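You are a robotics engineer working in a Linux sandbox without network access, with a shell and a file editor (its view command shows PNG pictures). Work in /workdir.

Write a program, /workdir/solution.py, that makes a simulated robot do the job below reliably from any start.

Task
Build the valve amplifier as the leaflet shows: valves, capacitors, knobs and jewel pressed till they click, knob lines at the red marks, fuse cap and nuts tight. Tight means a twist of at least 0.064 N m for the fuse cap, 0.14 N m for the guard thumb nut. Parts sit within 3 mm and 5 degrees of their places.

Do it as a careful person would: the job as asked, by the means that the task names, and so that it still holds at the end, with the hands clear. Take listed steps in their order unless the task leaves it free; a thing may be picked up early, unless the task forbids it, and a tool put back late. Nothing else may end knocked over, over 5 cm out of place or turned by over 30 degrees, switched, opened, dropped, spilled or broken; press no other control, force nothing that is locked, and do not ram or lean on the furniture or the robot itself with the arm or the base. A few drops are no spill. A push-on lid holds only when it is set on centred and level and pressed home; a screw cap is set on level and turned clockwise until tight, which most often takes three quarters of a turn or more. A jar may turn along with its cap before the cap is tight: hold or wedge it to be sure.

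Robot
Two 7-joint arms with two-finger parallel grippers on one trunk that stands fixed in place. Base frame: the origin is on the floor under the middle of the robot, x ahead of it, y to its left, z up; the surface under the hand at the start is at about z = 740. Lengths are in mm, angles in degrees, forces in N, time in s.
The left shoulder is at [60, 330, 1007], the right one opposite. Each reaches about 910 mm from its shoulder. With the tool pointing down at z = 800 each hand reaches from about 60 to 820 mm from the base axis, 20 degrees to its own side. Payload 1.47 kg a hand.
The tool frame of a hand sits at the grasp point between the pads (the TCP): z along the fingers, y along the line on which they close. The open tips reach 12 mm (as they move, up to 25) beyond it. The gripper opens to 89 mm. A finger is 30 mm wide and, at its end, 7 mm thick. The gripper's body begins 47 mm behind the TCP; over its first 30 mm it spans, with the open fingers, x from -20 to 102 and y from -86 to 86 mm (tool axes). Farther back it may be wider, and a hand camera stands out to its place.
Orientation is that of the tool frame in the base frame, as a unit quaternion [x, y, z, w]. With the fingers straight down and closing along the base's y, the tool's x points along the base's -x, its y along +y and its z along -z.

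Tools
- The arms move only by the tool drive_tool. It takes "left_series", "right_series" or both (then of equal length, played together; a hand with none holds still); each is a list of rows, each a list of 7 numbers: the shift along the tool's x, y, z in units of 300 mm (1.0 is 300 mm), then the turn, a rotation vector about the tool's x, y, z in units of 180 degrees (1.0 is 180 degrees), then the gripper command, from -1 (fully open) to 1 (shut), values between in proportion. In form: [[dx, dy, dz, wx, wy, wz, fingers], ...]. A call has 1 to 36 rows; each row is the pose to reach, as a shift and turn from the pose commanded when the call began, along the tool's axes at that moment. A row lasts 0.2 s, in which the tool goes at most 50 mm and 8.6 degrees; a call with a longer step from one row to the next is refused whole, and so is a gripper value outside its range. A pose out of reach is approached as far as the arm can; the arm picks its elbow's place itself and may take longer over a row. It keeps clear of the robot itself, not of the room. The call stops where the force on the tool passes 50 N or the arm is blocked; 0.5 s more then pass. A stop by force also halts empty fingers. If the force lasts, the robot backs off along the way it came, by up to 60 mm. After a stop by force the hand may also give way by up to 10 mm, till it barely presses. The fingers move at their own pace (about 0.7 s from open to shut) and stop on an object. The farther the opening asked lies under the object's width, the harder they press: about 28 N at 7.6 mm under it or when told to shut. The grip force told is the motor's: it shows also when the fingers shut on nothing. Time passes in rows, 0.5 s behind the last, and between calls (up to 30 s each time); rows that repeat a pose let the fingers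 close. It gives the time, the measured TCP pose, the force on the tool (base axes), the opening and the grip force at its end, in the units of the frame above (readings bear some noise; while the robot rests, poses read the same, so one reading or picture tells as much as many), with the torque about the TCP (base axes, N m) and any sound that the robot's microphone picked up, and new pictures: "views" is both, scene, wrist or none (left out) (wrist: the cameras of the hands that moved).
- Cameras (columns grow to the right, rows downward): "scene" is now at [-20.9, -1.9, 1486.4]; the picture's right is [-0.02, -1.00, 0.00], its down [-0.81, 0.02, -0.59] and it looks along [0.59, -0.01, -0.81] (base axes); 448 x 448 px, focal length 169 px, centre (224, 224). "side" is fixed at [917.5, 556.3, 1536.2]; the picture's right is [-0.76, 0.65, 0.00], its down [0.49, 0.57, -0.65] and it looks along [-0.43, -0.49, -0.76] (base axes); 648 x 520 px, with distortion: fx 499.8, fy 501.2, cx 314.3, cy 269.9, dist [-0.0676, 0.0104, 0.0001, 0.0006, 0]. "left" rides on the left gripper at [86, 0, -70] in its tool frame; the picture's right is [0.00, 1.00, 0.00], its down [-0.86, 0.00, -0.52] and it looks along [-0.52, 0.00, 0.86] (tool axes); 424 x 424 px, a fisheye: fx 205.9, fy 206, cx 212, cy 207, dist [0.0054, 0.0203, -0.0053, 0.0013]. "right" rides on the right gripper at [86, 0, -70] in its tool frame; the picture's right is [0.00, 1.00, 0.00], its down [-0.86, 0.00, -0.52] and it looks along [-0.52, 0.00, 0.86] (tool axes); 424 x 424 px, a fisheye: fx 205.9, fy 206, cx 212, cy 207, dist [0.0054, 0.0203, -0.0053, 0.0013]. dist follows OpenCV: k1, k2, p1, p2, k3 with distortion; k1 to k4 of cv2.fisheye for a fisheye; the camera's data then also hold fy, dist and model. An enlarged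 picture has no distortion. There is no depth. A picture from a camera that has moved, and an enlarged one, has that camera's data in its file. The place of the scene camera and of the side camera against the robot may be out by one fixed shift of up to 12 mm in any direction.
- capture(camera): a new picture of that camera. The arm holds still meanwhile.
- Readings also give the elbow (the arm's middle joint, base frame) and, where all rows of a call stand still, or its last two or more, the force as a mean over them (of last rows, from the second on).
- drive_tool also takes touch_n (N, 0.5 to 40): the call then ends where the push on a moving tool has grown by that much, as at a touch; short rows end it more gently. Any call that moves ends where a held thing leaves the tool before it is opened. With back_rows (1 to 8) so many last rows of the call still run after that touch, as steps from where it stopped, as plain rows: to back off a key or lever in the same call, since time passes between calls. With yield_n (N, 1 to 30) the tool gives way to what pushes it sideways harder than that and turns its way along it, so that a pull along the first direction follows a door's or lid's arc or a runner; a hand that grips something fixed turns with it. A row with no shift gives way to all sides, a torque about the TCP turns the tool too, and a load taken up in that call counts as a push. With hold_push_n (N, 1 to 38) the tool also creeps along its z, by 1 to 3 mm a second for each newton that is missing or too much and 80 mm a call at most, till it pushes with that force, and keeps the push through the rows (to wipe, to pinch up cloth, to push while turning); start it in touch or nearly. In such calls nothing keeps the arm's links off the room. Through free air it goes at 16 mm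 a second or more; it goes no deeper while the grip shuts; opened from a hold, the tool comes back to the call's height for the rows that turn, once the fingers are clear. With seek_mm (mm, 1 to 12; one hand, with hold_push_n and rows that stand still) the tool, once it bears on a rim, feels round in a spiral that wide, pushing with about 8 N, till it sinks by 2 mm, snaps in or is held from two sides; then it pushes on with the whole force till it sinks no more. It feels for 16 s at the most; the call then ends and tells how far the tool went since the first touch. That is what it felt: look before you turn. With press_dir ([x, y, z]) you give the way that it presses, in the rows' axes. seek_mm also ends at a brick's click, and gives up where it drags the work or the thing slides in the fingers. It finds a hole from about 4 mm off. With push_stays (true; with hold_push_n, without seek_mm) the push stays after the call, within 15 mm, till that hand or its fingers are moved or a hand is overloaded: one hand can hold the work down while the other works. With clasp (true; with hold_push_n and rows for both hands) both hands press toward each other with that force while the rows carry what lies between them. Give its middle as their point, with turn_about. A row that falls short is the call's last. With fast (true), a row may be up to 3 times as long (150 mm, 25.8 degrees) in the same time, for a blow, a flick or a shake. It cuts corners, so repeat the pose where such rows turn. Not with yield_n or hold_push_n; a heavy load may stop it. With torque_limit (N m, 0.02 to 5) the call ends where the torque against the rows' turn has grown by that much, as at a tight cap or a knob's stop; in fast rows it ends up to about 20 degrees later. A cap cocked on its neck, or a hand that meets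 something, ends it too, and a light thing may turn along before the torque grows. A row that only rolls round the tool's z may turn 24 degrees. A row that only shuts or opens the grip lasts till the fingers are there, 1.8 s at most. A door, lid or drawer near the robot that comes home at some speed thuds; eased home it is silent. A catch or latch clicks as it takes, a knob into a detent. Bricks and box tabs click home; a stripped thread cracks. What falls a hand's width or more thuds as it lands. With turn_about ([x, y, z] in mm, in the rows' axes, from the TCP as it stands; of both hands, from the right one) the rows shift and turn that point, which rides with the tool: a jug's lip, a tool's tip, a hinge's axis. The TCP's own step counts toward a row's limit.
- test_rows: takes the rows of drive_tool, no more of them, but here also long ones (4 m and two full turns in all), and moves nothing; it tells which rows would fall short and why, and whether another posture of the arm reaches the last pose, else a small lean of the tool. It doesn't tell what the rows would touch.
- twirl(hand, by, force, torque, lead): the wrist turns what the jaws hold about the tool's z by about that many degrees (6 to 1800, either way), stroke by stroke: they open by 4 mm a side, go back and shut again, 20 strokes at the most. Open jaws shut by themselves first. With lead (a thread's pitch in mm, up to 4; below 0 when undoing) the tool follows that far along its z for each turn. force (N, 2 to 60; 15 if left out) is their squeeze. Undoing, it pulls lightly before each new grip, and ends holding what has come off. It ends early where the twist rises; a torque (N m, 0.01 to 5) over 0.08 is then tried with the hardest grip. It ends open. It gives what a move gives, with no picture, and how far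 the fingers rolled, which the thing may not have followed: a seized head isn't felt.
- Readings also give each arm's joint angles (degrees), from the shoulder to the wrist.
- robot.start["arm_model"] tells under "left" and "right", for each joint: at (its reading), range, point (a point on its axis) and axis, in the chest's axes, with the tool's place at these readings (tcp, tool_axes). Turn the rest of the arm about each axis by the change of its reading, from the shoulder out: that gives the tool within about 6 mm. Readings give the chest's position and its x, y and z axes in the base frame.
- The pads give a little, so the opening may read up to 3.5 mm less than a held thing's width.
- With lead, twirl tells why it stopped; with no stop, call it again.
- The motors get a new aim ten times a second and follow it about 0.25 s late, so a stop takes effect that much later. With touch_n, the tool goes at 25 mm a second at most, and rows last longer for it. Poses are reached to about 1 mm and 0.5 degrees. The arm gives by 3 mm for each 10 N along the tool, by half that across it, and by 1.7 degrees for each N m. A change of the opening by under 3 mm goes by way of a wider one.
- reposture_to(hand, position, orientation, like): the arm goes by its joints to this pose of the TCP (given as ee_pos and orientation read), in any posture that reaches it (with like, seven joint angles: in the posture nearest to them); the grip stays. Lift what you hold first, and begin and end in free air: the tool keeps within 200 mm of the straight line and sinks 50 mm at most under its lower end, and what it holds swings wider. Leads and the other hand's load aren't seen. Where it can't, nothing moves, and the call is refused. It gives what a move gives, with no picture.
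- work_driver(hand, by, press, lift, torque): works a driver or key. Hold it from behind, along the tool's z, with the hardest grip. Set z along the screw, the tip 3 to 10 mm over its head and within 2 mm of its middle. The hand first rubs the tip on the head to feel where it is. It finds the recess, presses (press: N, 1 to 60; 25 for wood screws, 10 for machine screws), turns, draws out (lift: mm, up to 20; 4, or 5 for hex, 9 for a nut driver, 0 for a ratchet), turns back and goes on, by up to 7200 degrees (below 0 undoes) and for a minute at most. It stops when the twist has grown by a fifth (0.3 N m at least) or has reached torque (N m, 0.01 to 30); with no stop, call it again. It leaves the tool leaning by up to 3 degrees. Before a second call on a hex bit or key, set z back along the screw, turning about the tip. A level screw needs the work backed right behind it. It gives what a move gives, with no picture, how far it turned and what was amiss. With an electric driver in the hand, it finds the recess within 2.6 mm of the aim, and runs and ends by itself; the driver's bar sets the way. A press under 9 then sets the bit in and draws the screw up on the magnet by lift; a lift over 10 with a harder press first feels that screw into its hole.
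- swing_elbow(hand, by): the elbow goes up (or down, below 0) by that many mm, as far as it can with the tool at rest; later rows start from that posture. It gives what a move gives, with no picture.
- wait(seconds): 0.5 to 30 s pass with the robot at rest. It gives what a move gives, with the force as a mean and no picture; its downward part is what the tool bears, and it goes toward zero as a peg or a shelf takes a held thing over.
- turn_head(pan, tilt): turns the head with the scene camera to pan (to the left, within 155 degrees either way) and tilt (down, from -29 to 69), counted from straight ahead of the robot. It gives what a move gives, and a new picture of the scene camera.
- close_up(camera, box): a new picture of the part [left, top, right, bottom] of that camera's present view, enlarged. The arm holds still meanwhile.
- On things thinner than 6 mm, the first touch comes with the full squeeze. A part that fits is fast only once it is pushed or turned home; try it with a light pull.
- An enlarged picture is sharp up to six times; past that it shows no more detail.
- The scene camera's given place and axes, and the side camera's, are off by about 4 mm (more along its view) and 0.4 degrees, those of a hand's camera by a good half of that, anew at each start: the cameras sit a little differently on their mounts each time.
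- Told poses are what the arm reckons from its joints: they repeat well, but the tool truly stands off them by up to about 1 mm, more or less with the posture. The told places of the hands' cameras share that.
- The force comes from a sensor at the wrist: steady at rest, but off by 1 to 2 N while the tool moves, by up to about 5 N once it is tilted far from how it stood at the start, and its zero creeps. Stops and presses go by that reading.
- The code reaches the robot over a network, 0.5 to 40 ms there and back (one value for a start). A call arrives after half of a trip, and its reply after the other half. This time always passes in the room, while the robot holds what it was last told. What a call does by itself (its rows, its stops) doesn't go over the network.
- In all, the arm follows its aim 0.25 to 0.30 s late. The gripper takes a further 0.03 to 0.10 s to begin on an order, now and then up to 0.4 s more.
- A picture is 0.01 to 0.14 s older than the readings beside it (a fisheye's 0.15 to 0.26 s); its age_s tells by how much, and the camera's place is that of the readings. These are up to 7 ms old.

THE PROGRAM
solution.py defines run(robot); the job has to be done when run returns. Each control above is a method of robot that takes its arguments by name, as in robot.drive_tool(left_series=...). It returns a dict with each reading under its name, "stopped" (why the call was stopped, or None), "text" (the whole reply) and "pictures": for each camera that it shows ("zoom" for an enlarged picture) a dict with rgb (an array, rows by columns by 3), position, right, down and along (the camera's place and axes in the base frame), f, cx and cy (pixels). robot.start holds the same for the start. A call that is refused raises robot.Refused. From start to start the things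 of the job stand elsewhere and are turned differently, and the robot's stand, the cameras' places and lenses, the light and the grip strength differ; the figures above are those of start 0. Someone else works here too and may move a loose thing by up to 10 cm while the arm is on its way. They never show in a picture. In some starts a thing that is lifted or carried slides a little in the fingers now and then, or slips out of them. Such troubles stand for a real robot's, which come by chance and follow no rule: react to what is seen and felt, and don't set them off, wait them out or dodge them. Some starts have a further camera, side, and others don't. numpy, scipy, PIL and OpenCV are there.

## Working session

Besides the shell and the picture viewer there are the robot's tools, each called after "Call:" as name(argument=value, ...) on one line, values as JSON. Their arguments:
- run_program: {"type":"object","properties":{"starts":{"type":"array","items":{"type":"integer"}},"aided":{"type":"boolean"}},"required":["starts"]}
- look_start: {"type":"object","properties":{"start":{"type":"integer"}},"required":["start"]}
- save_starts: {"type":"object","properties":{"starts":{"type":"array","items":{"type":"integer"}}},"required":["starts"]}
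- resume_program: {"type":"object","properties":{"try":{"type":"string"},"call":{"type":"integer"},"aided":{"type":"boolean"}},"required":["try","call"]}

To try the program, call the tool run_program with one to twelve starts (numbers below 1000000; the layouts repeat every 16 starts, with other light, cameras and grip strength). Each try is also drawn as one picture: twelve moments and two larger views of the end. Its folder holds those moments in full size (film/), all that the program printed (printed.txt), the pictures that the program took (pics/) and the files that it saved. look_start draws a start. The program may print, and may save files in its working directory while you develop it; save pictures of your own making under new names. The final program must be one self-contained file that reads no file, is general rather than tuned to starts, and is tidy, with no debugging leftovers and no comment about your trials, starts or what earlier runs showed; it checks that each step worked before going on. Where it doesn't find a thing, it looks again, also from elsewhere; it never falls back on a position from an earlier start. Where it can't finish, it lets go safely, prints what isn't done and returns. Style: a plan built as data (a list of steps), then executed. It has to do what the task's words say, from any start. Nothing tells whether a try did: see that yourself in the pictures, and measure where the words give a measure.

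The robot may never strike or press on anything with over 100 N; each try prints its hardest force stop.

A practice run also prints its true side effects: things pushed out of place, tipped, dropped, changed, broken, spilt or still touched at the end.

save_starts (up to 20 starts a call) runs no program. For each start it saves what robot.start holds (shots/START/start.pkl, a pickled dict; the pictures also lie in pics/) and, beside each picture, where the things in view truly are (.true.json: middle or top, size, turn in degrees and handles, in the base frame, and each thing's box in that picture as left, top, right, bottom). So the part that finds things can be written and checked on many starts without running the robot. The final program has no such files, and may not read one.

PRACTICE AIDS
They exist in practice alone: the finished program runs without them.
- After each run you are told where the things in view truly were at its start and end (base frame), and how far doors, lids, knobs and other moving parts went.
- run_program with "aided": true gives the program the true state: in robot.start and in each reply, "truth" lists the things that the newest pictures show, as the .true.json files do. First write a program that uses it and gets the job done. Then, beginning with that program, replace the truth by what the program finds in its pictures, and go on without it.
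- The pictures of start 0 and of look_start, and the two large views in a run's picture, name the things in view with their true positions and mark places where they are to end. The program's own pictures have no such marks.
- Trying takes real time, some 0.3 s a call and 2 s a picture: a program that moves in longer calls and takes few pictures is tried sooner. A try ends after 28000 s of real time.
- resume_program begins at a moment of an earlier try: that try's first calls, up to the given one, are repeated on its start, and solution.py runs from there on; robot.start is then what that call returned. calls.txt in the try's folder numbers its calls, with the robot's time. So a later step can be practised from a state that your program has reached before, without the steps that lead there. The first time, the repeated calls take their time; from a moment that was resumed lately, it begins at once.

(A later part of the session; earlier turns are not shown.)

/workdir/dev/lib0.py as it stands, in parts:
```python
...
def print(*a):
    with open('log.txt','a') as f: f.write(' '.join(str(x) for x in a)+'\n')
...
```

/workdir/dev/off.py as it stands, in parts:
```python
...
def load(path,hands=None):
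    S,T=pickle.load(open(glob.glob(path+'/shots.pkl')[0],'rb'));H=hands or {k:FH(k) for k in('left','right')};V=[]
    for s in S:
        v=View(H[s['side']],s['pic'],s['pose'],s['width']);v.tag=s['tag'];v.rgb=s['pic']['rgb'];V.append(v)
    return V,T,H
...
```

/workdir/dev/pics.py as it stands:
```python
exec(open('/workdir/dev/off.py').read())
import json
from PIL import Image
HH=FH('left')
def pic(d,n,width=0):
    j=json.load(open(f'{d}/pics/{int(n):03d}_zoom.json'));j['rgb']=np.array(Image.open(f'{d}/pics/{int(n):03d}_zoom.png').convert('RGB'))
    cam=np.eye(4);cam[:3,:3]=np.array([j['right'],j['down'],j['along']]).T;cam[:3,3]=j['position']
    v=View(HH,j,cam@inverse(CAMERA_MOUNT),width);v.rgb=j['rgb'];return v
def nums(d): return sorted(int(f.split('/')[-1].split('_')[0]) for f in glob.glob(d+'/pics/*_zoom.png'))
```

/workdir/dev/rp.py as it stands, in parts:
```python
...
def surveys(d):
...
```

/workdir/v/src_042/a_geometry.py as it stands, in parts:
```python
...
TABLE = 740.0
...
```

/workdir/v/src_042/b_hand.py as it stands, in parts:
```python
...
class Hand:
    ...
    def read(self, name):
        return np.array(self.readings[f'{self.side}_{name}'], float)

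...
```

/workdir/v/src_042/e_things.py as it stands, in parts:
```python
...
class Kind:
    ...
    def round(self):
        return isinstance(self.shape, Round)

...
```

Call:
run_program(starts=[102,103,104,105,106,107,108,109])

```text
start 102: the program ran to its end; ended at 1860 s after 1112 calls; force stops 0; side effects: none; picture: runs/042_start102/film.png
truly, at the start (base frame, mm): amplifier chassis middle [557.0, -34.0, 815.0], turned -67.0 degrees; guard plate middle [700.0, 285.0, 757.0], turned -90.0 degrees; transformer cover middle [612.0, 360.0, 771.0], turned -90.0 degrees; fuse middle [542.0, 200.0, 762.0], turned -90.0 degrees; spacer sleeve middle [620.0, 260.0, 788.0], turned -90.0 degrees; spacer sleeve middle [620.0, 200.0, 788.0], turned -90.0 degrees; fuse cap middle [406.0, 341.0, 751.0], turned 54.0 degrees; guard thumb nut middle [659.0, 470.0, 747.0], turned -84.0 degrees; guard thumb nut middle [520.0, 355.0, 753.0], turned -72.0 degrees; large valve middle [737.0, -172.0, 776.0], turned 40.0 degrees; small valve middle [600.0, -244.0, 773.0], turned 112.0 degrees; capacitor middle [640.0, -395.0, 773.0], turned -94.0 degrees; pointer knob middle [551.0, -233.0, 755.0], turned -169.0 degrees; large valve middle [783.0, -310.0, 755.0], turned -66.0 degrees; small valve middle [642.0, -346.0, 773.0], turned -91.0 degrees; capacitor middle [765.0, -404.0, 767.0], turned -164.0 degrees
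truly, at the end (base frame, mm): amplifier chassis middle [506.0, -32.0, 815.0], turned -65.0 degrees; guard plate middle [495.0, -37.0, 876.0], turned -65.0 degrees; transformer cover middle [561.0, -7.0, 814.0], turned -65.0 degrees; fuse middle [485.0, -152.0, 805.0], turned -140.0 degrees; spacer sleeve middle [448.0, 64.0, 831.0], turned 160.0 degrees; spacer sleeve middle [542.0, -138.0, 831.0], turned -90.0 degrees; fuse cap middle [485.0, -152.0, 814.0], turned -44.0 degrees; guard thumb nut middle [542.0, -138.0, 885.0], turned 134.0 degrees; guard thumb nut middle [447.0, 64.0, 885.0], turned -49.0 degrees; large valve middle [484.0, -18.0, 825.0], turned -66.0 degrees; small valve middle [466.0, 21.0, 816.0], turned -66.0 degrees; capacitor middle [527.0, 64.0, 818.0], turned 111.0 degrees; pointer knob middle [457.0, -93.0, 800.0], turned -65.0 degrees; large valve middle [502.0, -58.0, 825.0], turned -66.0 degrees; small valve middle [521.0, -96.0, 816.0], turned -65.0 degrees; capacitor middle [593.0, -77.0, 818.0], turned -125.0 degrees
starting over: the large valve is not where it was seen
The amplifier is built.

start 103: the program ran to its end; ended at 1687 s after 988 calls; force stops 0; side effects: none; picture: runs/042_start103/film.png
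truly, at the start (base frame, mm): amplifier chassis middle [559.0, -42.0, 815.0], turned 179.0 degrees; guard plate middle [769.0, 286.0, 757.0], turned -90.0 degrees; transformer cover middle [471.0, 173.0, 765.0], turned 132.0 degrees; fuse middle [611.0, 201.0, 762.0], turned -90.0 degrees; spacer sleeve middle [689.0, 261.0, 788.0], turned -90.0 degrees; spacer sleeve middle [689.0, 201.0, 788.0], turned -90.0 degrees; fuse cap middle [496.0, 281.0, 751.0], turned 75.0 degrees; guard thumb nut middle [441.0, 405.0, 747.0], turned 37.0 degrees; guard thumb nut middle [518.0, 346.0, 747.0], turned -155.0 degrees; large valve middle [800.0, -129.0, 776.0], turned 9.0 degrees; small valve middle [700.0, -198.0, 767.0], turned -20.0 degrees; capacitor middle [659.0, -435.0, 773.0], turned 67.0 degrees; pointer knob middle [627.0, -194.0, 749.0], turned 146.0 degrees; large valve middle [755.0, -344.0, 782.0], turned -126.0 degrees; small valve middle [684.0, -351.0, 773.0], turned -31.0 degrees; capacitor middle [843.0, -402.0, 752.0], turned 95.0 degrees
truly, at the end (base frame, mm): amplifier chassis middle [529.0, -41.0, 815.0], turned 176.0 degrees; guard plate middle [529.0, -29.0, 876.0], turned -4.0 degrees; transformer cover middle [525.0, -101.0, 814.0], turned -4.0 degrees; fuse middle [435.0, 36.0, 805.0], turned 176.0 degrees; spacer sleeve middle [641.0, -37.0, 831.0], turned -124.0 degrees; spacer sleeve middle [418.0, -21.0, 831.0], turned -68.0 degrees; fuse cap middle [434.0, 36.0, 814.0], turned -8.0 degrees; guard thumb nut middle [642.0, -36.0, 885.0], turned 49.0 degrees; guard thumb nut middle [418.0, -21.0, 885.0], turned 109.0 degrees; large valve middle [508.0, -25.0, 825.0], turned 176.0 degrees; small valve middle [466.0, -22.0, 817.0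], turned 176.0 degrees; capacitor middle [603.0, -106.0, 818.0], turned 18.0 degrees; pointer knob middle [499.0, 32.0, 800.0], turned 177.0 degrees; large valve middle [552.0, -28.0, 825.0], turned 176.0 degrees; small valve middle [594.0, -32.0, 816.0], turned 177.0 degrees; capacitor middle [447.0, -95.0, 818.0], turned 133.0 degrees
The amplifier is built.

start 104: the program ran to its end; ended at 2447 s after 2175 calls; force stops 0; side effects: none; picture: runs/042_start104/film.png
truly, at the start (base frame, mm): amplifier chassis middle [495.0, 30.0, 815.0], turned -161.0 degrees; guard plate middle [700.0, 335.0, 757.0], turned -90.0 degrees; transformer cover middle [612.0, 381.0, 771.0], turned 166.0 degrees; fuse middle [542.0, 250.0, 762.0], turned -90.0 degrees; spacer sleeve middle [620.0, 310.0, 788.0], turned -90.0 degrees; spacer sleeve middle [620.0, 250.0, 788.0], turned -90.0 degrees; fuse cap middle [400.0, 268.0, 751.0], turned 2.0 degrees; guard thumb nut middle [330.0, 369.0, 747.0], turned -51.0 degrees; guard thumb nut middle [482.0, 328.0, 747.0], turned 118.0 degrees; large valve middle [767.0, -288.0, 776.0], turned -28.0 degrees; small valve middle [621.0, -181.0, 773.0], turned 59.0 degrees; capacitor middle [579.0, -329.0, 773.0], turned 36.0 degrees; pointer knob middle [536.0, -192.0, 755.0], turned -149.0 degrees; large valve middle [691.0, -279.0, 782.0], turned -130.0 degrees; small valve middle [630.0, -303.0, 773.0], turned -71.0 degrees; capacitor middle [725.0, -362.0, 773.0], turned -74.0 degrees
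truly, at the end (base frame, mm): amplifier chassis middle [495.0, 30.0, 815.0], turned -161.0 degrees; guard plate middle [472.0, 77.0, 810.0], turned 24.0 degrees; transformer cover middle [514.0, -27.0, 814.0], turned 19.0 degrees; fuse middle [378.0, 64.0, 805.0], turned 124.0 degrees; spacer sleeve middle [598.0, 77.0, 831.0], turned -150.0 degrees; spacer sleeve middle [385.0, 5.0, 831.0], turned -161.0 degrees; fuse cap middle [378.0, 65.0, 814.0], turned -43.0 degrees; guard thumb nut middle [330.0, 369.0, 747.0], turned -51.0 degrees; guard thumb nut middle [482.0, 328.0, 747.0], turned 118.0 degrees; large valve middle [470.0, 37.0, 825.0], turned -160.0 degrees; small valve middle [551.0, 65.0, 817.0], turned -163.0 degrees; capacitor middle [588.0, -2.0, 818.0], turned 55.0 degrees; pointer knob middle [506.0, 108.0, 800.0], turned -161.0 degrees; large valve middle [511.0, 51.0, 825.0], turned -161.0 degrees; small valve middle [430.0, 24.0, 816.0], turned -160.0 degrees; capacitor middle [440.0, -51.0, 818.0], turned -145.0 degrees
starting over: the large valve slipped out of the fingers
starting over: the knob slipped out of the fingers
starting over: the guard plate slipped out of the fingers
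starting over: no guard plate is found
starting over: the guard plate is out of reach
starting over: no guard plate is found
starting over: no guard plate is found
starting over: the guard plate is out of reach
starting over: no guard plate is found
starting over: no guard plate is found
starting over: the guard plate is out of reach
starting over: no guard plate is found
starting over: no guard plate is found
starting over: the guard plate is out of reach
starting over: no guard plate is found
starting over: no guard plate is found
Giving up: it did not work after many tries. Not done: fit a guard plate, fit a thumb nut, fit a thumb nut

start 105: the program ran to its end; ended at 1595 s after 940 calls; force stops 0; side effects: none; picture: runs/042_start105/film.png
truly, at the start (base frame, mm): amplifier chassis middle [425.0, -34.0, 815.0], turned -135.0 degrees; guard plate middle [650.0, 285.0, 757.0], turned -90.0 degrees; transformer cover middle [663.0, 93.0, 765.0], turned 83.0 degrees; fuse middle [492.0, 200.0, 762.0], turned -90.0 degrees; spacer sleeve middle [570.0, 260.0, 788.0], turned -90.0 degrees; spacer sleeve middle [570.0, 200.0, 788.0], turned -90.0 degrees; fuse cap middle [466.0, 299.0, 757.0], turned 17.0 degrees; guard thumb nut middle [452.0, 475.0, 747.0], turned -143.0 degrees; guard thumb nut middle [357.0, 335.0, 747.0], turned 158.0 degrees; large valve middle [686.0, -134.0, 776.0], turned -112.0 degrees; small valve middle [588.0, -238.0, 773.0], turned 62.0 degrees; capacitor middle [593.0, -427.0, 773.0], turned 26.0 degrees; pointer knob middle [534.0, -246.0, 755.0], turned -68.0 degrees; large valve middle [793.0, -341.0, 776.0], turned -36.0 degrees; small valve middle [590.0, -351.0, 773.0], turned -105.0 degrees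; capacitor middle [775.0, -431.0, 767.0], turned -55.0 degrees
truly, at the end (base frame, mm): amplifier chassis middle [425.0, -34.0, 815.0], turned -135.0 degrees; guard plate middle [417.0, -24.0, 876.0], turned -135.0 degrees; transformer cover middle [468.0, -76.0, 814.0], turned 45.0 degrees; fuse middle [305.0, -55.0, 805.0], turned 150.0 degrees; spacer sleeve middle [496.0, 55.0, 831.0], turned 158.0 degrees; spacer sleeve middle [337.0, -104.0, 831.0], turned -90.0 degrees; fuse cap middle [305.0, -55.0, 814.0], turned -17.0 degrees; guard thumb nut middle [337.0, -105.0, 885.0], turned 48.0 degrees; guard thumb nut middle [495.0, 54.0, 885.0], turned 168.0 degrees; large valve middle [430.0, -8.0, 825.0], turned -135.0 degrees; small valve middle [460.0, 21.0, 817.0], turned -136.0 degrees; capacitor middle [522.0, -21.0, 818.0], turned 131.0 degrees; pointer knob middle [351.0, -9.0, 800.0], turned -135.0 degrees; large valve middle [400.0, -40.0, 825.0], turned -135.0 degrees; small valve middle [370.0, -69.0, 817.0], turned -137.0 degrees; capacitor middle [412.0, -131.0, 818.0], turned -54.0 degrees
starting over: the guard plate does not go home
The amplifier is built.

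start 106: the program ran to its end; ended at 2532 s after 2185 calls; force stops 0; side effects: none; picture: runs/042_start106/film.png
truly, at the start (base frame, mm): amplifier chassis middle [609.0, -10.0, 815.0], turned 163.0 degrees; guard plate middle [754.0, 316.0, 757.0], turned -87.0 degrees; transformer cover middle [668.0, 402.0, 771.0], turned -94.0 degrees; fuse middle [600.0, 224.0, 762.0], turned -87.0 degrees; spacer sleeve middle [675.0, 288.0, 788.0], turned -87.0 degrees; spacer sleeve middle [678.0, 228.0, 788.0], turned -87.0 degrees; fuse cap middle [572.0, 258.0, 757.0], turned -132.0 degrees; guard thumb nut middle [426.0, 356.0, 747.0], turned -30.0 degrees; guard thumb nut middle [465.0, 308.0, 747.0], turned 47.0 degrees; large valve middle [786.0, -178.0, 776.0], turned 97.0 degrees; small valve middle [651.0, -180.0, 767.0], turned 28.0 degrees; capacitor middle [633.0, -369.0, 773.0], turned 19.0 degrees; pointer knob middle [596.0, -264.0, 755.0], turned -70.0 degrees; large valve middle [879.0, -313.0, 776.0], turned 100.0 degrees; small valve middle [641.0, -309.0, 773.0], turned 137.0 degrees; capacitor middle [695.0, -444.0, 773.0], turned -145.0 degrees
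truly, at the end (base frame, mm): amplifier chassis middle [541.0, 7.0, 815.0], turned 156.0 degrees; guard plate middle [387.0, -150.0, 742.0], turned -56.0 degrees; transformer cover middle [516.0, -49.0, 814.0], turned 156.0 degrees; fuse middle [479.0, 111.0, 805.0], turned -21.0 degrees; spacer sleeve middle [513.0, 577.0, 747.0], turned 9.0 degrees; spacer sleeve middle [647.0, -28.0, 831.0], turned -96.0 degrees; fuse cap middle [478.0, 112.0, 814.0], turned 111.0 degrees; guard thumb nut middle [426.0, 356.0, 747.0], turned -30.0 degrees; guard thumb nut middle [465.0, 308.0, 747.0], turned 47.0 degrees; large valve middle [566.0, 10.0, 825.0], turned 156.0 degrees; small valve middle [488.0, 46.0, 817.0], turned 157.0 degrees; capacitor middle [587.0, -80.0, 819.0], turned -51.0 degrees; pointer knob middle [538.0, 85.0, 800.0], turned 156.0 degrees; large valve middle [526.0, 28.0, 825.0], turned 157.0 degrees; small valve middle [605.0, -7.0, 817.0], turned 155.0 degrees; capacitor middle [445.0, -16.0, 818.0], turned -173.0 degrees
starting over: the transformer cover is not where it was seen
starting over: the sleeve does not go home
starting over: the sleeve slipped out of the fingers
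starting over: the sleeve is out of reach
starting over: the sleeve is out of reach
starting over: the sleeve is out of reach
starting over: the sleeve is out of reach
starting over: the sleeve is out of reach
starting over: the sleeve is out of reach
starting over: the sleeve slipped out of the fingers
starting over: the sleeve is not where it was seen
starting over: the sleeve is out of reach
starting over: the sleeve is not where it was seen
starting over: the sleeve is out of reach
starting over: the sleeve is out of reach
Giving up: it did not work after many tries. Not done: fit a sleeve, fit a guard plate, fit a thumb nut, fit a thumb nut

start 107: the program ran to its end; ended at 2333 s after 1535 calls; force stops 0; side effects: none; picture: runs/042_start107/film.png
truly, at the start (base frame, mm): amplifier chassis middle [668.0, 100.0, 815.0], turned 174.0 degrees; guard plate middle [848.0, 380.0, 757.0], turned -88.0 degrees; transformer cover middle [743.0, 459.0, 771.0], turned -115.0 degrees; fuse middle [694.0, 289.0, 762.0], turned -88.0 degrees; spacer sleeve middle [769.0, 352.0, 788.0], turned -88.0 degrees; spacer sleeve middle [771.0, 292.0, 788.0], turned -88.0 degrees; fuse cap middle [721.0, 317.0, 757.0], turned -85.0 degrees; guard thumb nut middle [559.0, 538.0, 747.0], turned -39.0 degrees; guard thumb nut middle [574.0, 484.0, 747.0], turned 41.0 degrees; large valve middle [829.0, -147.0, 782.0], turned -68.0 degrees; small valve middle [734.0, -118.0, 773.0], turned -122.0 degrees; capacitor middle [751.0, -265.0, 773.0], turned -48.0 degrees; pointer knob middle [663.0, -123.0, 755.0], turned -98.0 degrees; large valve middle [914.0, -163.0, 776.0], turned -180.0 degrees; small valve middle [753.0, -216.0, 773.0], turned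 -38.0 degrees; capacitor middle [838.0, -262.0, 773.0], turned -30.0 degrees
truly, at the end (base frame, mm): amplifier chassis middle [564.0, 38.0, 815.0], turned 160.0 degrees; guard plate middle [567.0, 49.0, 876.0], turned -20.0 degrees; transformer cover middle [543.0, -19.0, 814.0], turned 160.0 degrees; fuse middle [494.0, 138.0, 805.0], turned -108.0 degrees; spacer sleeve middle [672.0, 11.0, 831.0], turned -107.0 degrees; spacer sleeve middle [462.0, 87.0, 831.0], turned -104.0 degrees; fuse cap middle [493.0, 138.0, 814.0], turned -153.0 degrees; guard thumb nut middle [673.0, 11.0, 885.0], turned -30.0 degrees; guard thumb nut middle [462.0, 87.0, 885.0], turned -85.0 degrees; large valve middle [589.0, 44.0, 825.0], turned 159.0 degrees; small valve middle [629.0, 30.0, 817.0], turned 162.0 degrees; capacitor middle [616.0, -45.0, 819.0], turned -108.0 degrees; pointer knob middle [620.0, 92.0, 800.0], turned 160.0 degrees; large valve middle [547.0, 58.0, 825.0], turned 159.0 degrees; small valve middle [508.0, 73.0, 817.0], turned 162.0 degrees; capacitor middle [470.0, 8.0, 818.0], turned -18.0 degrees
starting over: the large valve slipped out of the fingers
starting over: the large valve slipped out of the fingers
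starting over: the large valve slipped out of the fingers
The amplifier is built.

start 108: the program ran to its end; ended at 1994 s after 1129 calls; force stops 0; side effects: none; picture: runs/042_start108/film.png
truly, at the start (base frame, mm): amplifier chassis middle [591.0, 1.0, 815.0], turned 158.0 degrees; guard plate middle [750.0, 335.0, 757.0], turned -90.0 degrees; transformer cover middle [662.0, 410.0, 771.0], turned -90.0 degrees; fuse middle [592.0, 250.0, 762.0], turned -90.0 degrees; spacer sleeve middle [670.0, 310.0, 788.0], turned -90.0 degrees; spacer sleeve middle [670.0, 250.0, 788.0], turned -90.0 degrees; fuse cap middle [531.0, 330.0, 751.0], turned -144.0 degrees; guard thumb nut middle [809.0, 501.0, 747.0], turned 142.0 degrees; guard thumb nut middle [605.0, 418.0, 753.0], turned 12.0 degrees; large valve middle [800.0, -125.0, 776.0], turned -35.0 degrees; small valve middle [629.0, -227.0, 773.0], turned 128.0 degrees; capacitor middle [690.0, -373.0, 758.0], turned -99.0 degrees; pointer knob middle [584.0, -237.0, 755.0], turned 7.0 degrees; large valve middle [819.0, -282.0, 754.0], turned -76.0 degrees; small valve middle [650.0, -280.0, 773.0], turned -36.0 degrees; capacitor middle [888.0, -336.0, 752.0], turned 76.0 degrees
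truly, at the end (base frame, mm): amplifier chassis middle [535.0, 22.0, 815.0], turned 148.0 degrees; guard plate middle [541.0, 32.0, 876.0], turned -32.0 degrees; transformer cover middle [504.0, -29.0, 814.0], turned -32.0 degrees; fuse middle [487.0, 134.0, 805.0], turned -121.0 degrees; spacer sleeve middle [637.0, -27.0, 831.0], turned 169.0 degrees; spacer sleeve middle [446.0, 91.0, 831.0], turned -101.0 degrees; fuse cap middle [487.0, 134.0, 814.0], turned 135.0 degrees; guard thumb nut middle [446.0, 91.0, 885.0], turned 62.0 degrees; guard thumb nut middle [636.0, -27.0, 885.0], turned -4.0 degrees; large valve middle [561.0, 22.0, 825.0], turned 148.0 degrees; small valve middle [597.0, 0.0, 816.0], turned 148.0 degrees; capacitor middle [569.0, -70.0, 818.0], turned -86.0 degrees; pointer knob middle [542.0, 100.0, 800.0], turned 148.0 degrees; large valve middle [524.0, 46.0, 825.0], turned 149.0 degrees; small valve middle [488.0, 68.0, 817.0], turned 149.0 degrees; capacitor middle [437.0, 12.0, 818.0], turned -111.0 degrees
The amplifier is built.

start 109: the program ran to its end; ended at 2102 s after 1348 calls; force stops 0; side effects: none; picture: runs/042_start109/film.png
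truly, at the start (base frame, mm): amplifier chassis middle [627.0, 82.0, 815.0], turned -95.0 degrees; guard plate middle [757.0, 423.0, 757.0], turned -87.0 degrees; transformer cover middle [665.0, 469.0, 771.0], turned -70.0 degrees; fuse middle [603.0, 330.0, 762.0], turned -87.0 degrees; spacer sleeve middle [678.0, 394.0, 788.0], turned -87.0 degrees; spacer sleeve middle [681.0, 334.0, 788.0], turned -87.0 degrees; fuse cap middle [589.0, 441.0, 757.0], turned 43.0 degrees; guard thumb nut middle [385.0, 468.0, 747.0], turned 46.0 degrees; guard thumb nut middle [506.0, 475.0, 747.0], turned 67.0 degrees; large valve middle [830.0, -185.0, 776.0], turned -121.0 degrees; small valve middle [789.0, -33.0, 767.0], turned 135.0 degrees; capacitor middle [663.0, -285.0, 758.0], turned -33.0 degrees; pointer knob middle [596.0, -175.0, 755.0], turned -62.0 degrees; large valve middle [873.0, -245.0, 776.0], turned -35.0 degrees; small valve middle [643.0, -250.0, 773.0], turned -41.0 degrees; capacitor middle [843.0, -332.0, 767.0], turned -31.0 degrees
truly, at the end (base frame, mm): amplifier chassis middle [515.0, 76.0, 815.0], turned -94.0 degrees; guard plate middle [502.0, 77.0, 876.0], turned -94.0 degrees; transformer cover middle [574.0, 71.0, 814.0], turned 86.0 degrees; fuse middle [437.0, -19.0, 805.0], turned -92.0 degrees; spacer sleeve middle [512.0, 188.0, 831.0], turned 106.0 degrees; spacer sleeve middle [495.0, -35.0, 831.0], turned -151.0 degrees; fuse cap middle [437.0, -18.0, 814.0], turned -66.0 degrees; guard thumb nut middle [511.0, 189.0, 885.0], turned 23.0 degrees; guard thumb nut middle [494.0, -35.0, 885.0], turned -6.0 degrees; large valve middle [503.0, 99.0, 825.0], turned -93.0 degrees; small valve middle [496.0, 13.0, 816.0], turned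 -96.0 degrees; capacitor middle [580.0, 149.0, 818.0], turned -60.0 degrees; pointer knob middle [442.0, 46.0, 800.0], turned -94.0 degrees; large valve middle [500.0, 55.0, 825.0], turned -95.0 degrees; small valve middle [506.0, 141.0, 817.0], turned -95.0 degrees; capacitor middle [569.0, -6.0, 818.0], turned 86.0 degrees
starting over: the fuse cap is not where it was seen
starting over: the sleeve does not go home
The amplifier is built.
```

View /workdir/runs/042_start104/film.png

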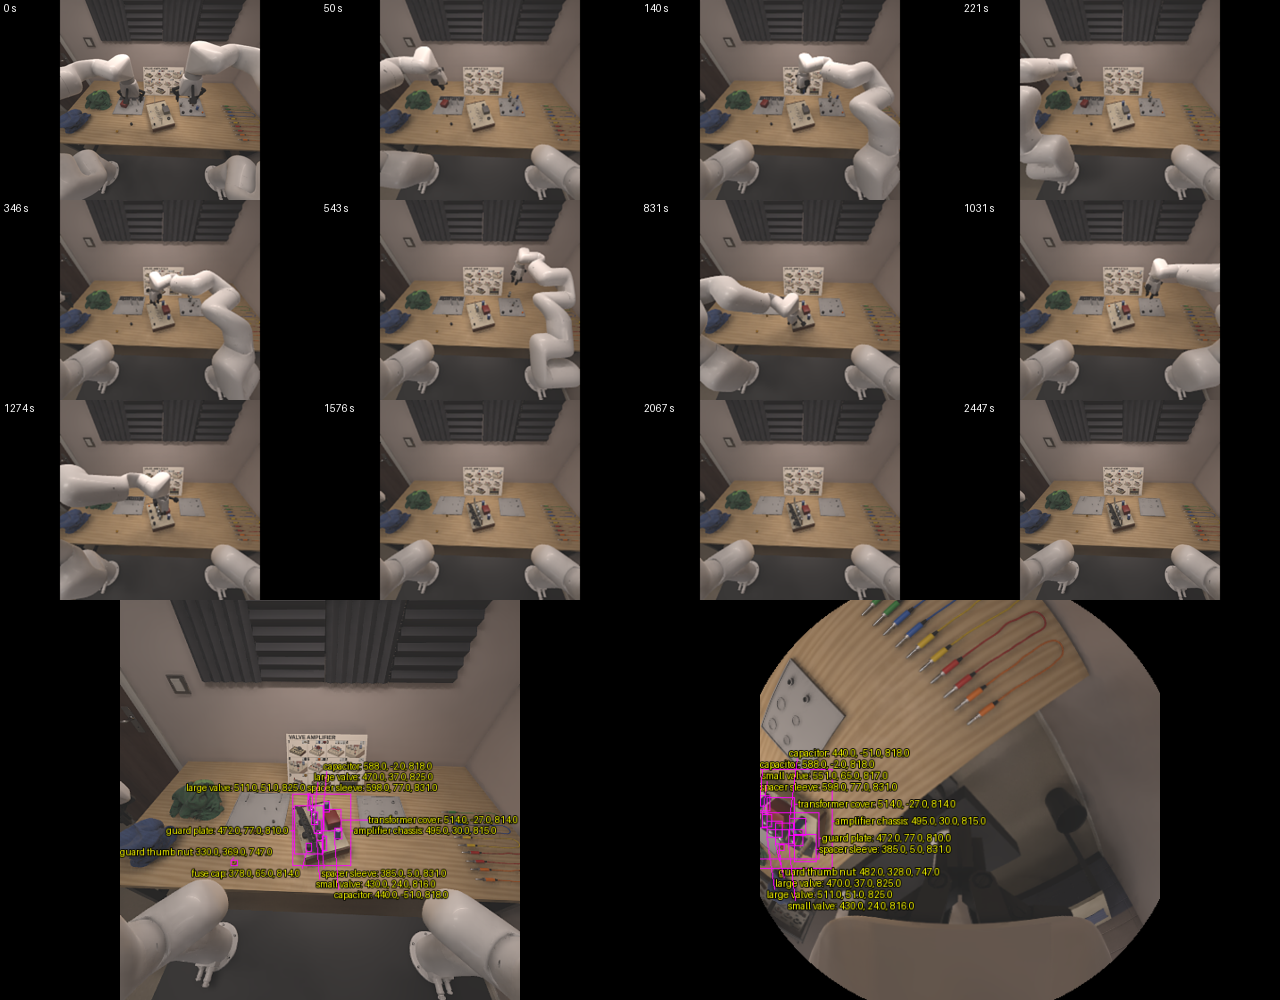

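View /workdir/runs/042_start106/film.png

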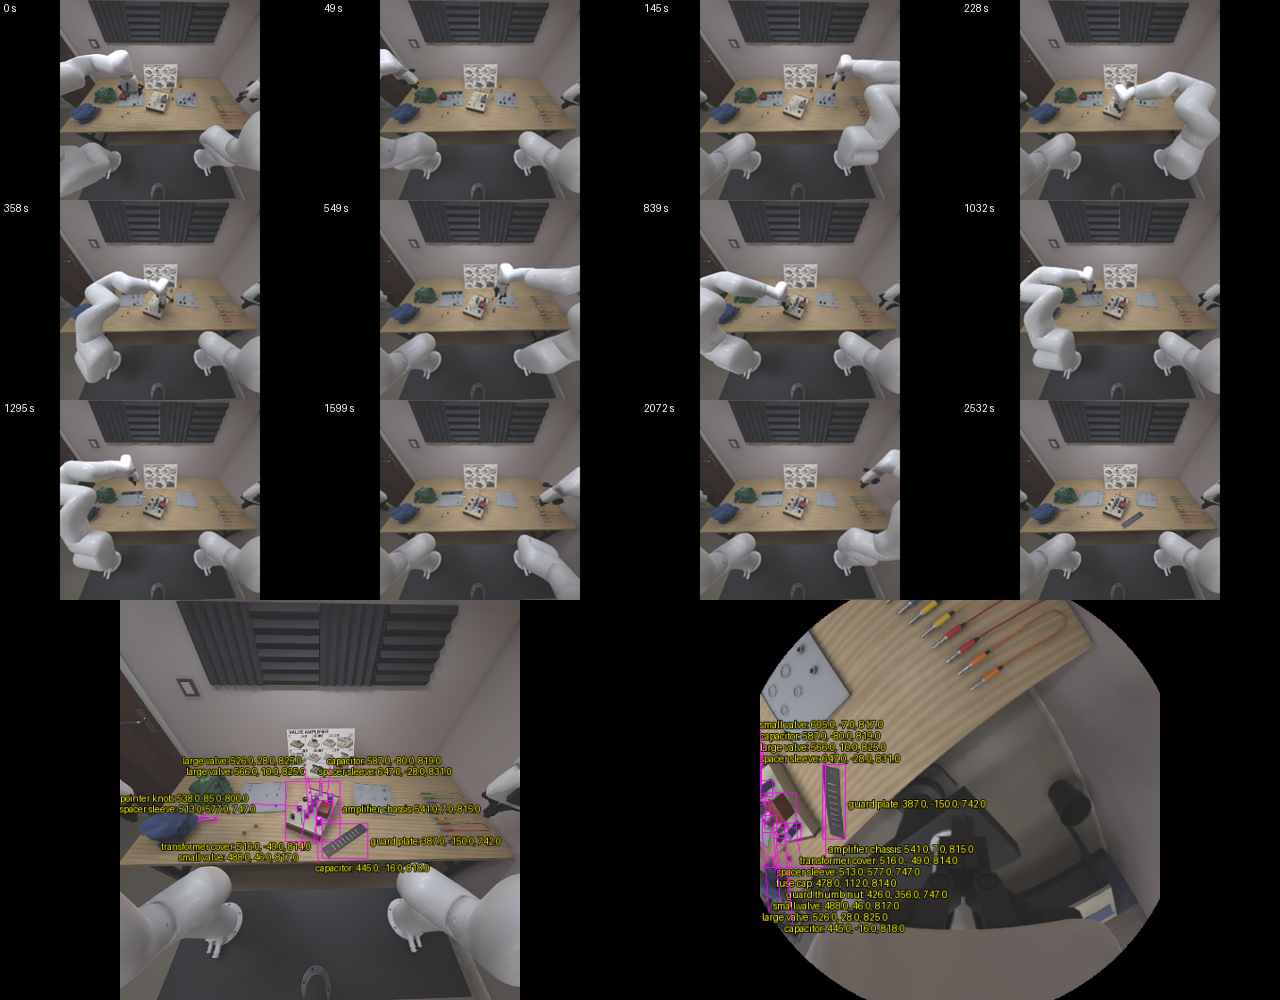

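```bash
cd /workdir; head -5 runs/042_start106/calls.txt | cut -c1-400; cat dev/t41.py; python3 - <<'E'
exec(open('/workdir/dev/rp.py').read())
for d in 'runs/042_start104','runs/042_start106':
    S=surveys(d);print(d,[(s[0][0],s[-1][0],len(s)) for s in S]);ins={n for s in S for n,_ in s}
    rest=[n for n in nums(d) if n not in ins and n>600]
    for n in rest:
        j=json.load(open(f'{d}/pics/{n:03d}_zoom.json'));p=np.array(j['position']);a=np.array(j['along']);print(n,p.round(),(p+a*(TABLE+10-p[2])/a[2]).round()[:2],end=' | ')
    print()
E
```

```text
1 3.7 s reposture_to
2 4.7 s drive_tool
3 8.8 s reposture_to
4 9.7 s drive_tool
5 9.8 s close_up
# montage of non-survey pictures of a final run from a picture number on
import cv2,glob,numpy as np,sys,json
d=sys.argv[1];n0=int(sys.argv[2]);cnt=int(sys.argv[3]);c=int(sys.argv[4])
F=sorted(glob.glob(f'runs/{d}/pics/*_zoom.png'),key=lambda f:int(f.split('/')[-1].split('_')[0]))
ims=[];w=1500//c
for f in F:
    n=int(f.split('/')[-1].split('_')[0]);z=json.load(open(f[:-3]+'json'))['position']
    if n<n0 or abs(z[2]-1140)<5: continue
    m=cv2.resize(cv2.imread(f),(w,w));cv2.putText(m,f'{n} {z[0]:.0f},{z[1]:.0f},{z[2]:.0f}',(3,12),0,.38,(0,255,255),1);ims.append(m)
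ims=ims[:cnt];ims+=[0*ims[0]]*(-len(ims)%c)
cv2.imwrite('v/a.png',np.vstack([np.hstack(ims[i:i+c]) for i in range(0,len(ims),c)]))
runs/042_start104 [(6, 86, 36), (321, 407, 48), (714, 798, 48), (1004, 1088, 48), (1093, 1177, 48), (1183, 1266, 48), (1272, 1355, 48), (1361, 1444, 48), (1449, 1533, 48), (1538, 1622, 48), (1627, 1711, 48), (1716, 1799, 48), (1805, 1888, 48), (1893, 1977, 48), (1982, 2065, 48), (2071, 2154, 48), (2159, 2243, 48)]
657 [ 606. -437. 1036.] [ 484. -314.] | 660 [ 606. -436.  867.] [ 557. -387.] | 668 [ 557.  211. 1041.] [571.  35.] | 672 [564. 214. 908.] [571. 117.] | 698 [ 513. -110. 1034.] [ 562. -277.] | 701 [ 602. -283. 1036.] [ 501. -143.] | 705 [ 514. -111.  871.] [ 534. -181.] | 803 [ 544. -204. 1079.] [512. -99.] | 807 [ 605. -280. 1035.] [ 505. -142.] | 810 [ 645. -163. 1035.] [ 480. -211.] | 814 [ 551. -224.  910.] [ 535. -172.] | 830 [ 574. -547. 1035.] [ 459. -418.] | 833 [ 466. -382. 1036.] [ 544. -535.] | 836 [ 416. -533. 1036.] [ 570. -456.] | 841 [ 471. -411.  866.] [ 508. -471.] | 849 [ 500.  193. 1042.] [513.  19.] | 852 [502. 191. 917.] [509.  92.] | 870 [ 618. -327. 1035.] [ 495. -207.] | 873 [ 468. -200. 1035.] [ 605. -306.] | 877 [ 598. -342.  870.] [ 562. -279.] | 886 [ 414.  166. 1041.] [470.   1.] | 889 [415. 167. 916.] [446.  72.] | 909 [ 662.  385. 1036.] [576. 236.] | 912 [662. 385. 939.] [604. 286.] | 920 [ 684.   82. 1086.] [482.  68.] | 924 [ 682.   85. 1050.] [502.  71.] | 947 [ 705.  251. 1037.] [533. 251.] | 950 [706. 252. 938.] [592. 253.] | 958 [ 412.  -74. 1087.] [344. 117.] | 961 [ 413.  -75. 1048.] [352.  97.] | 984 [ 700.  251. 1036.] [700. 424.] | 987 [698. 251. 865.] [698. 320.] | 995 [ 537.  175. 1036.] [373. 117.] | 998 [ 608.  -34. 1036.] [443. -89.] | 
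runs/042_start106 [(6, 85, 36), (233, 320, 48), (840, 924, 48), (949, 1032, 48), (1075, 1159, 48), (1174, 1257, 48), (1263, 1346, 48), (1352, 1435, 48), (1441, 1524, 48), (1530, 1613, 48), (1665, 1749, 48), (1768, 1852, 48), (1857, 1941, 48), (1955, 2038, 48), (2072, 2155, 48), (2170, 2253, 48)]
601 [565. 119. 938.] [453. 107.] | 673 [ 641. -464. 1037.] [ 522. -340.] | 676 [ 643. -462.  867.] [ 592. -412.] | 684 [ 696.   84. 1040.] [583. -54.] | 688 [714.  94. 907.] [654.  19.] | 707 [ 618. -233. 1034.] [ 548. -391.] | 710 [ 509. -392. 1035.] [ 626. -266.] | 714 [ 616. -232.  870.] [ 588. -300.] | 723 [ 654.  121. 1042.] [543. -13.] | 726 [655. 121. 916.] [590.  44.] | 745 [ 628. -187. 1035.] [ 559. -346.] | 748 [ 526. -352. 1036.] [ 633. -216.] | 751 [ 539. -332.  871.] [ 586. -275.] | 760 [ 528.  169. 1040.] [549.  -5.] | 763 [528. 169. 915.] [539.  69.] | 783 [ 711.  346. 1052.] [651. 245.] | 786 [706. 340. 953.] [667. 272.] | 795 [ 711.  -59. 1099.] [587.  -3.] | 798 [ 710.  -58. 1063.] [602.  -8.] | 927 [ 746.  289. 1053.] [629. 290.] | 930 [ 602.  224. 1036.] [732. 337.] | 933 [ 612.  359. 1036.] [724. 232.] | 937 [706. 341. 952.] [666. 272.] | 1036 [ 749.  228. 1052.] [631. 228.] | 1039 [739. 228. 952.] [661. 228.] | 1047 [ 710.  -61. 1100.] [586.  -2.] | 1050 [ 710.  -58. 1063.] [600.  -6.] | 1162 [ 746.  444. 1080.] [741. 557.] | 1166 [ 779.  344. 1035.] [692. 494.] | 1169 [ 817.  458. 1037.] [647. 429.] | 1615 [ 763.  189. 1036.] [594. 161.] | 1618 [ 585.  119. 1036.] [735. 208.] | 1622 [ 622.  269. 1036.] [711. 120.] | 1626 [697.  52. 842.] [675. 218.] | 1645 [ 549.  592. 1036.] [447. 454.] | 1648 [ 463.  430. 1036.] [525. 591.] | 1651 [ 406.  560. 1036.] [567. 497.] | 1655 [560. 583. 932.] [483. 503.] | 1752 [ 602.  258. 1052.] [608. 142.] | 1755 [ 615.   65.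 1037.] [602. 236.] | 1758 [ 715.  147. 1035.] [549. 195.] | 1762 [602. 254. 869.] [604. 209.] | 1944 [709. 102. 989.] [ 529. -293.] | 1947 [ 647.  -82. 1036.] [671.  89.] | 1950 [ 738.  -31. 1037.] [587.  51.] | 2042 [ 746.  230. 1036.] [739. 404.] | 2045 [757. 230. 866.] [755. 300.] | 2061 [ 852.  222. 1053.] [738. 223.] | 2064 [ 663.  160. 1036.] [803. 265.] | 2067 [ 686.  314. 1036.] [789. 174.] | 2159 [ 855.  415. 1051.] [737. 411.] | 2162 [ 667.  479. 1036.] [805. 371.] | 2165 [ 686.  325. 1037.] [793. 460.] | 
```

```bash
cd /workdir && python3 dev/t41.py 042_start106 783 32 8 && cp v/a.png v/a106.png && python3 - <<'E'
import cv2,numpy as np,json,glob
d='runs/042_start104/pics/'
ims=[]
for n in (984,987,995,998):
    ims.append(cv2.resize(cv2.imread(f'{d}{n}_zoom.png'),(375,375)))
S=[]
for n in range(1004,1089):
    try: j=json.load(open(f'{d}{n}_zoom.json'))
    except: continue
    p=np.array(j['position']);a=np.array(j['along']);q=p+a*(810-p[2])/a[2];S.append((np.hypot(q[0]-472,q[1]-77),n))
for _,n in sorted(S)[:4]: ims.append(cv2.resize(cv2.imread(f'{d}{n}_zoom.png'),(375,375)))
cv2.imwrite('v/a104.png',np.vstack([np.hstack(ims[:4]),np.hstack(ims[4:])]))
E
grep -n "" runs/042_start104/calls.txt | awk -F'[: ]' '$3>1245 && $3<1310' | head -60 | tr '\n' ';'
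```

```text
886:886 1246.0 s drive_tool;887:887 1247.9 s drive_tool;888:888 1249.1 s reposture_to;889:889 1250.0 s drive_tool;890:890 1250.0 s close_up;891:891 1251.4 s drive_tool;892:892 1252.9 s drive_tool;893:893 1252.9 s close_up;894:894 1253.7 s drive_tool;895:895 1256.5 s drive_tool;896:896 1257.6 s drive_tool;897:897 1258.9 s drive_tool;898:898 1260.9 s drive_tool;899:899 1263.1 s reposture_to;900:900 1264.8 s drive_tool;901:901 1264.8 s close_up;902:902 1265.8 s drive_tool;903:903 1269.4 s drive_tool;904:904 1269.4 s close_up;905:905 1272.1 s drive_tool;906:906 1273.3 s drive_tool;907:907 1274.2 s drive_tool;908:908 1275.2 s drive_tool;909:909 1276.1 s drive_tool;910:910 1277.0 s drive_tool;911:911 1278.0 s drive_tool;912:912 1282.8 s drive_tool;913:913 1287.5 s drive_tool;914:914 1292.5 s drive_tool;915:915 1293.4 s drive_tool;916:916 1294.3 s drive_tool;917:917 1295.3 s drive_tool;918:918 1296.2 s drive_tool;919:919 1297.2 s drive_tool;920:920 1298.1 s drive_tool;921:921 1299.7 s drive_tool;922:922 1300.8 s drive_tool;923:923 1302.1 s drive_tool;924:924 1304.0 s reposture_to;925:925 1305.0 s drive_tool;926:926 1305.0 s close_up;927:927 1306.0 s drive_tool;928:928 1307.9 s drive_tool;929:929 1307.9 s close_up;930:930 1308.8 s drive_tool;
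```

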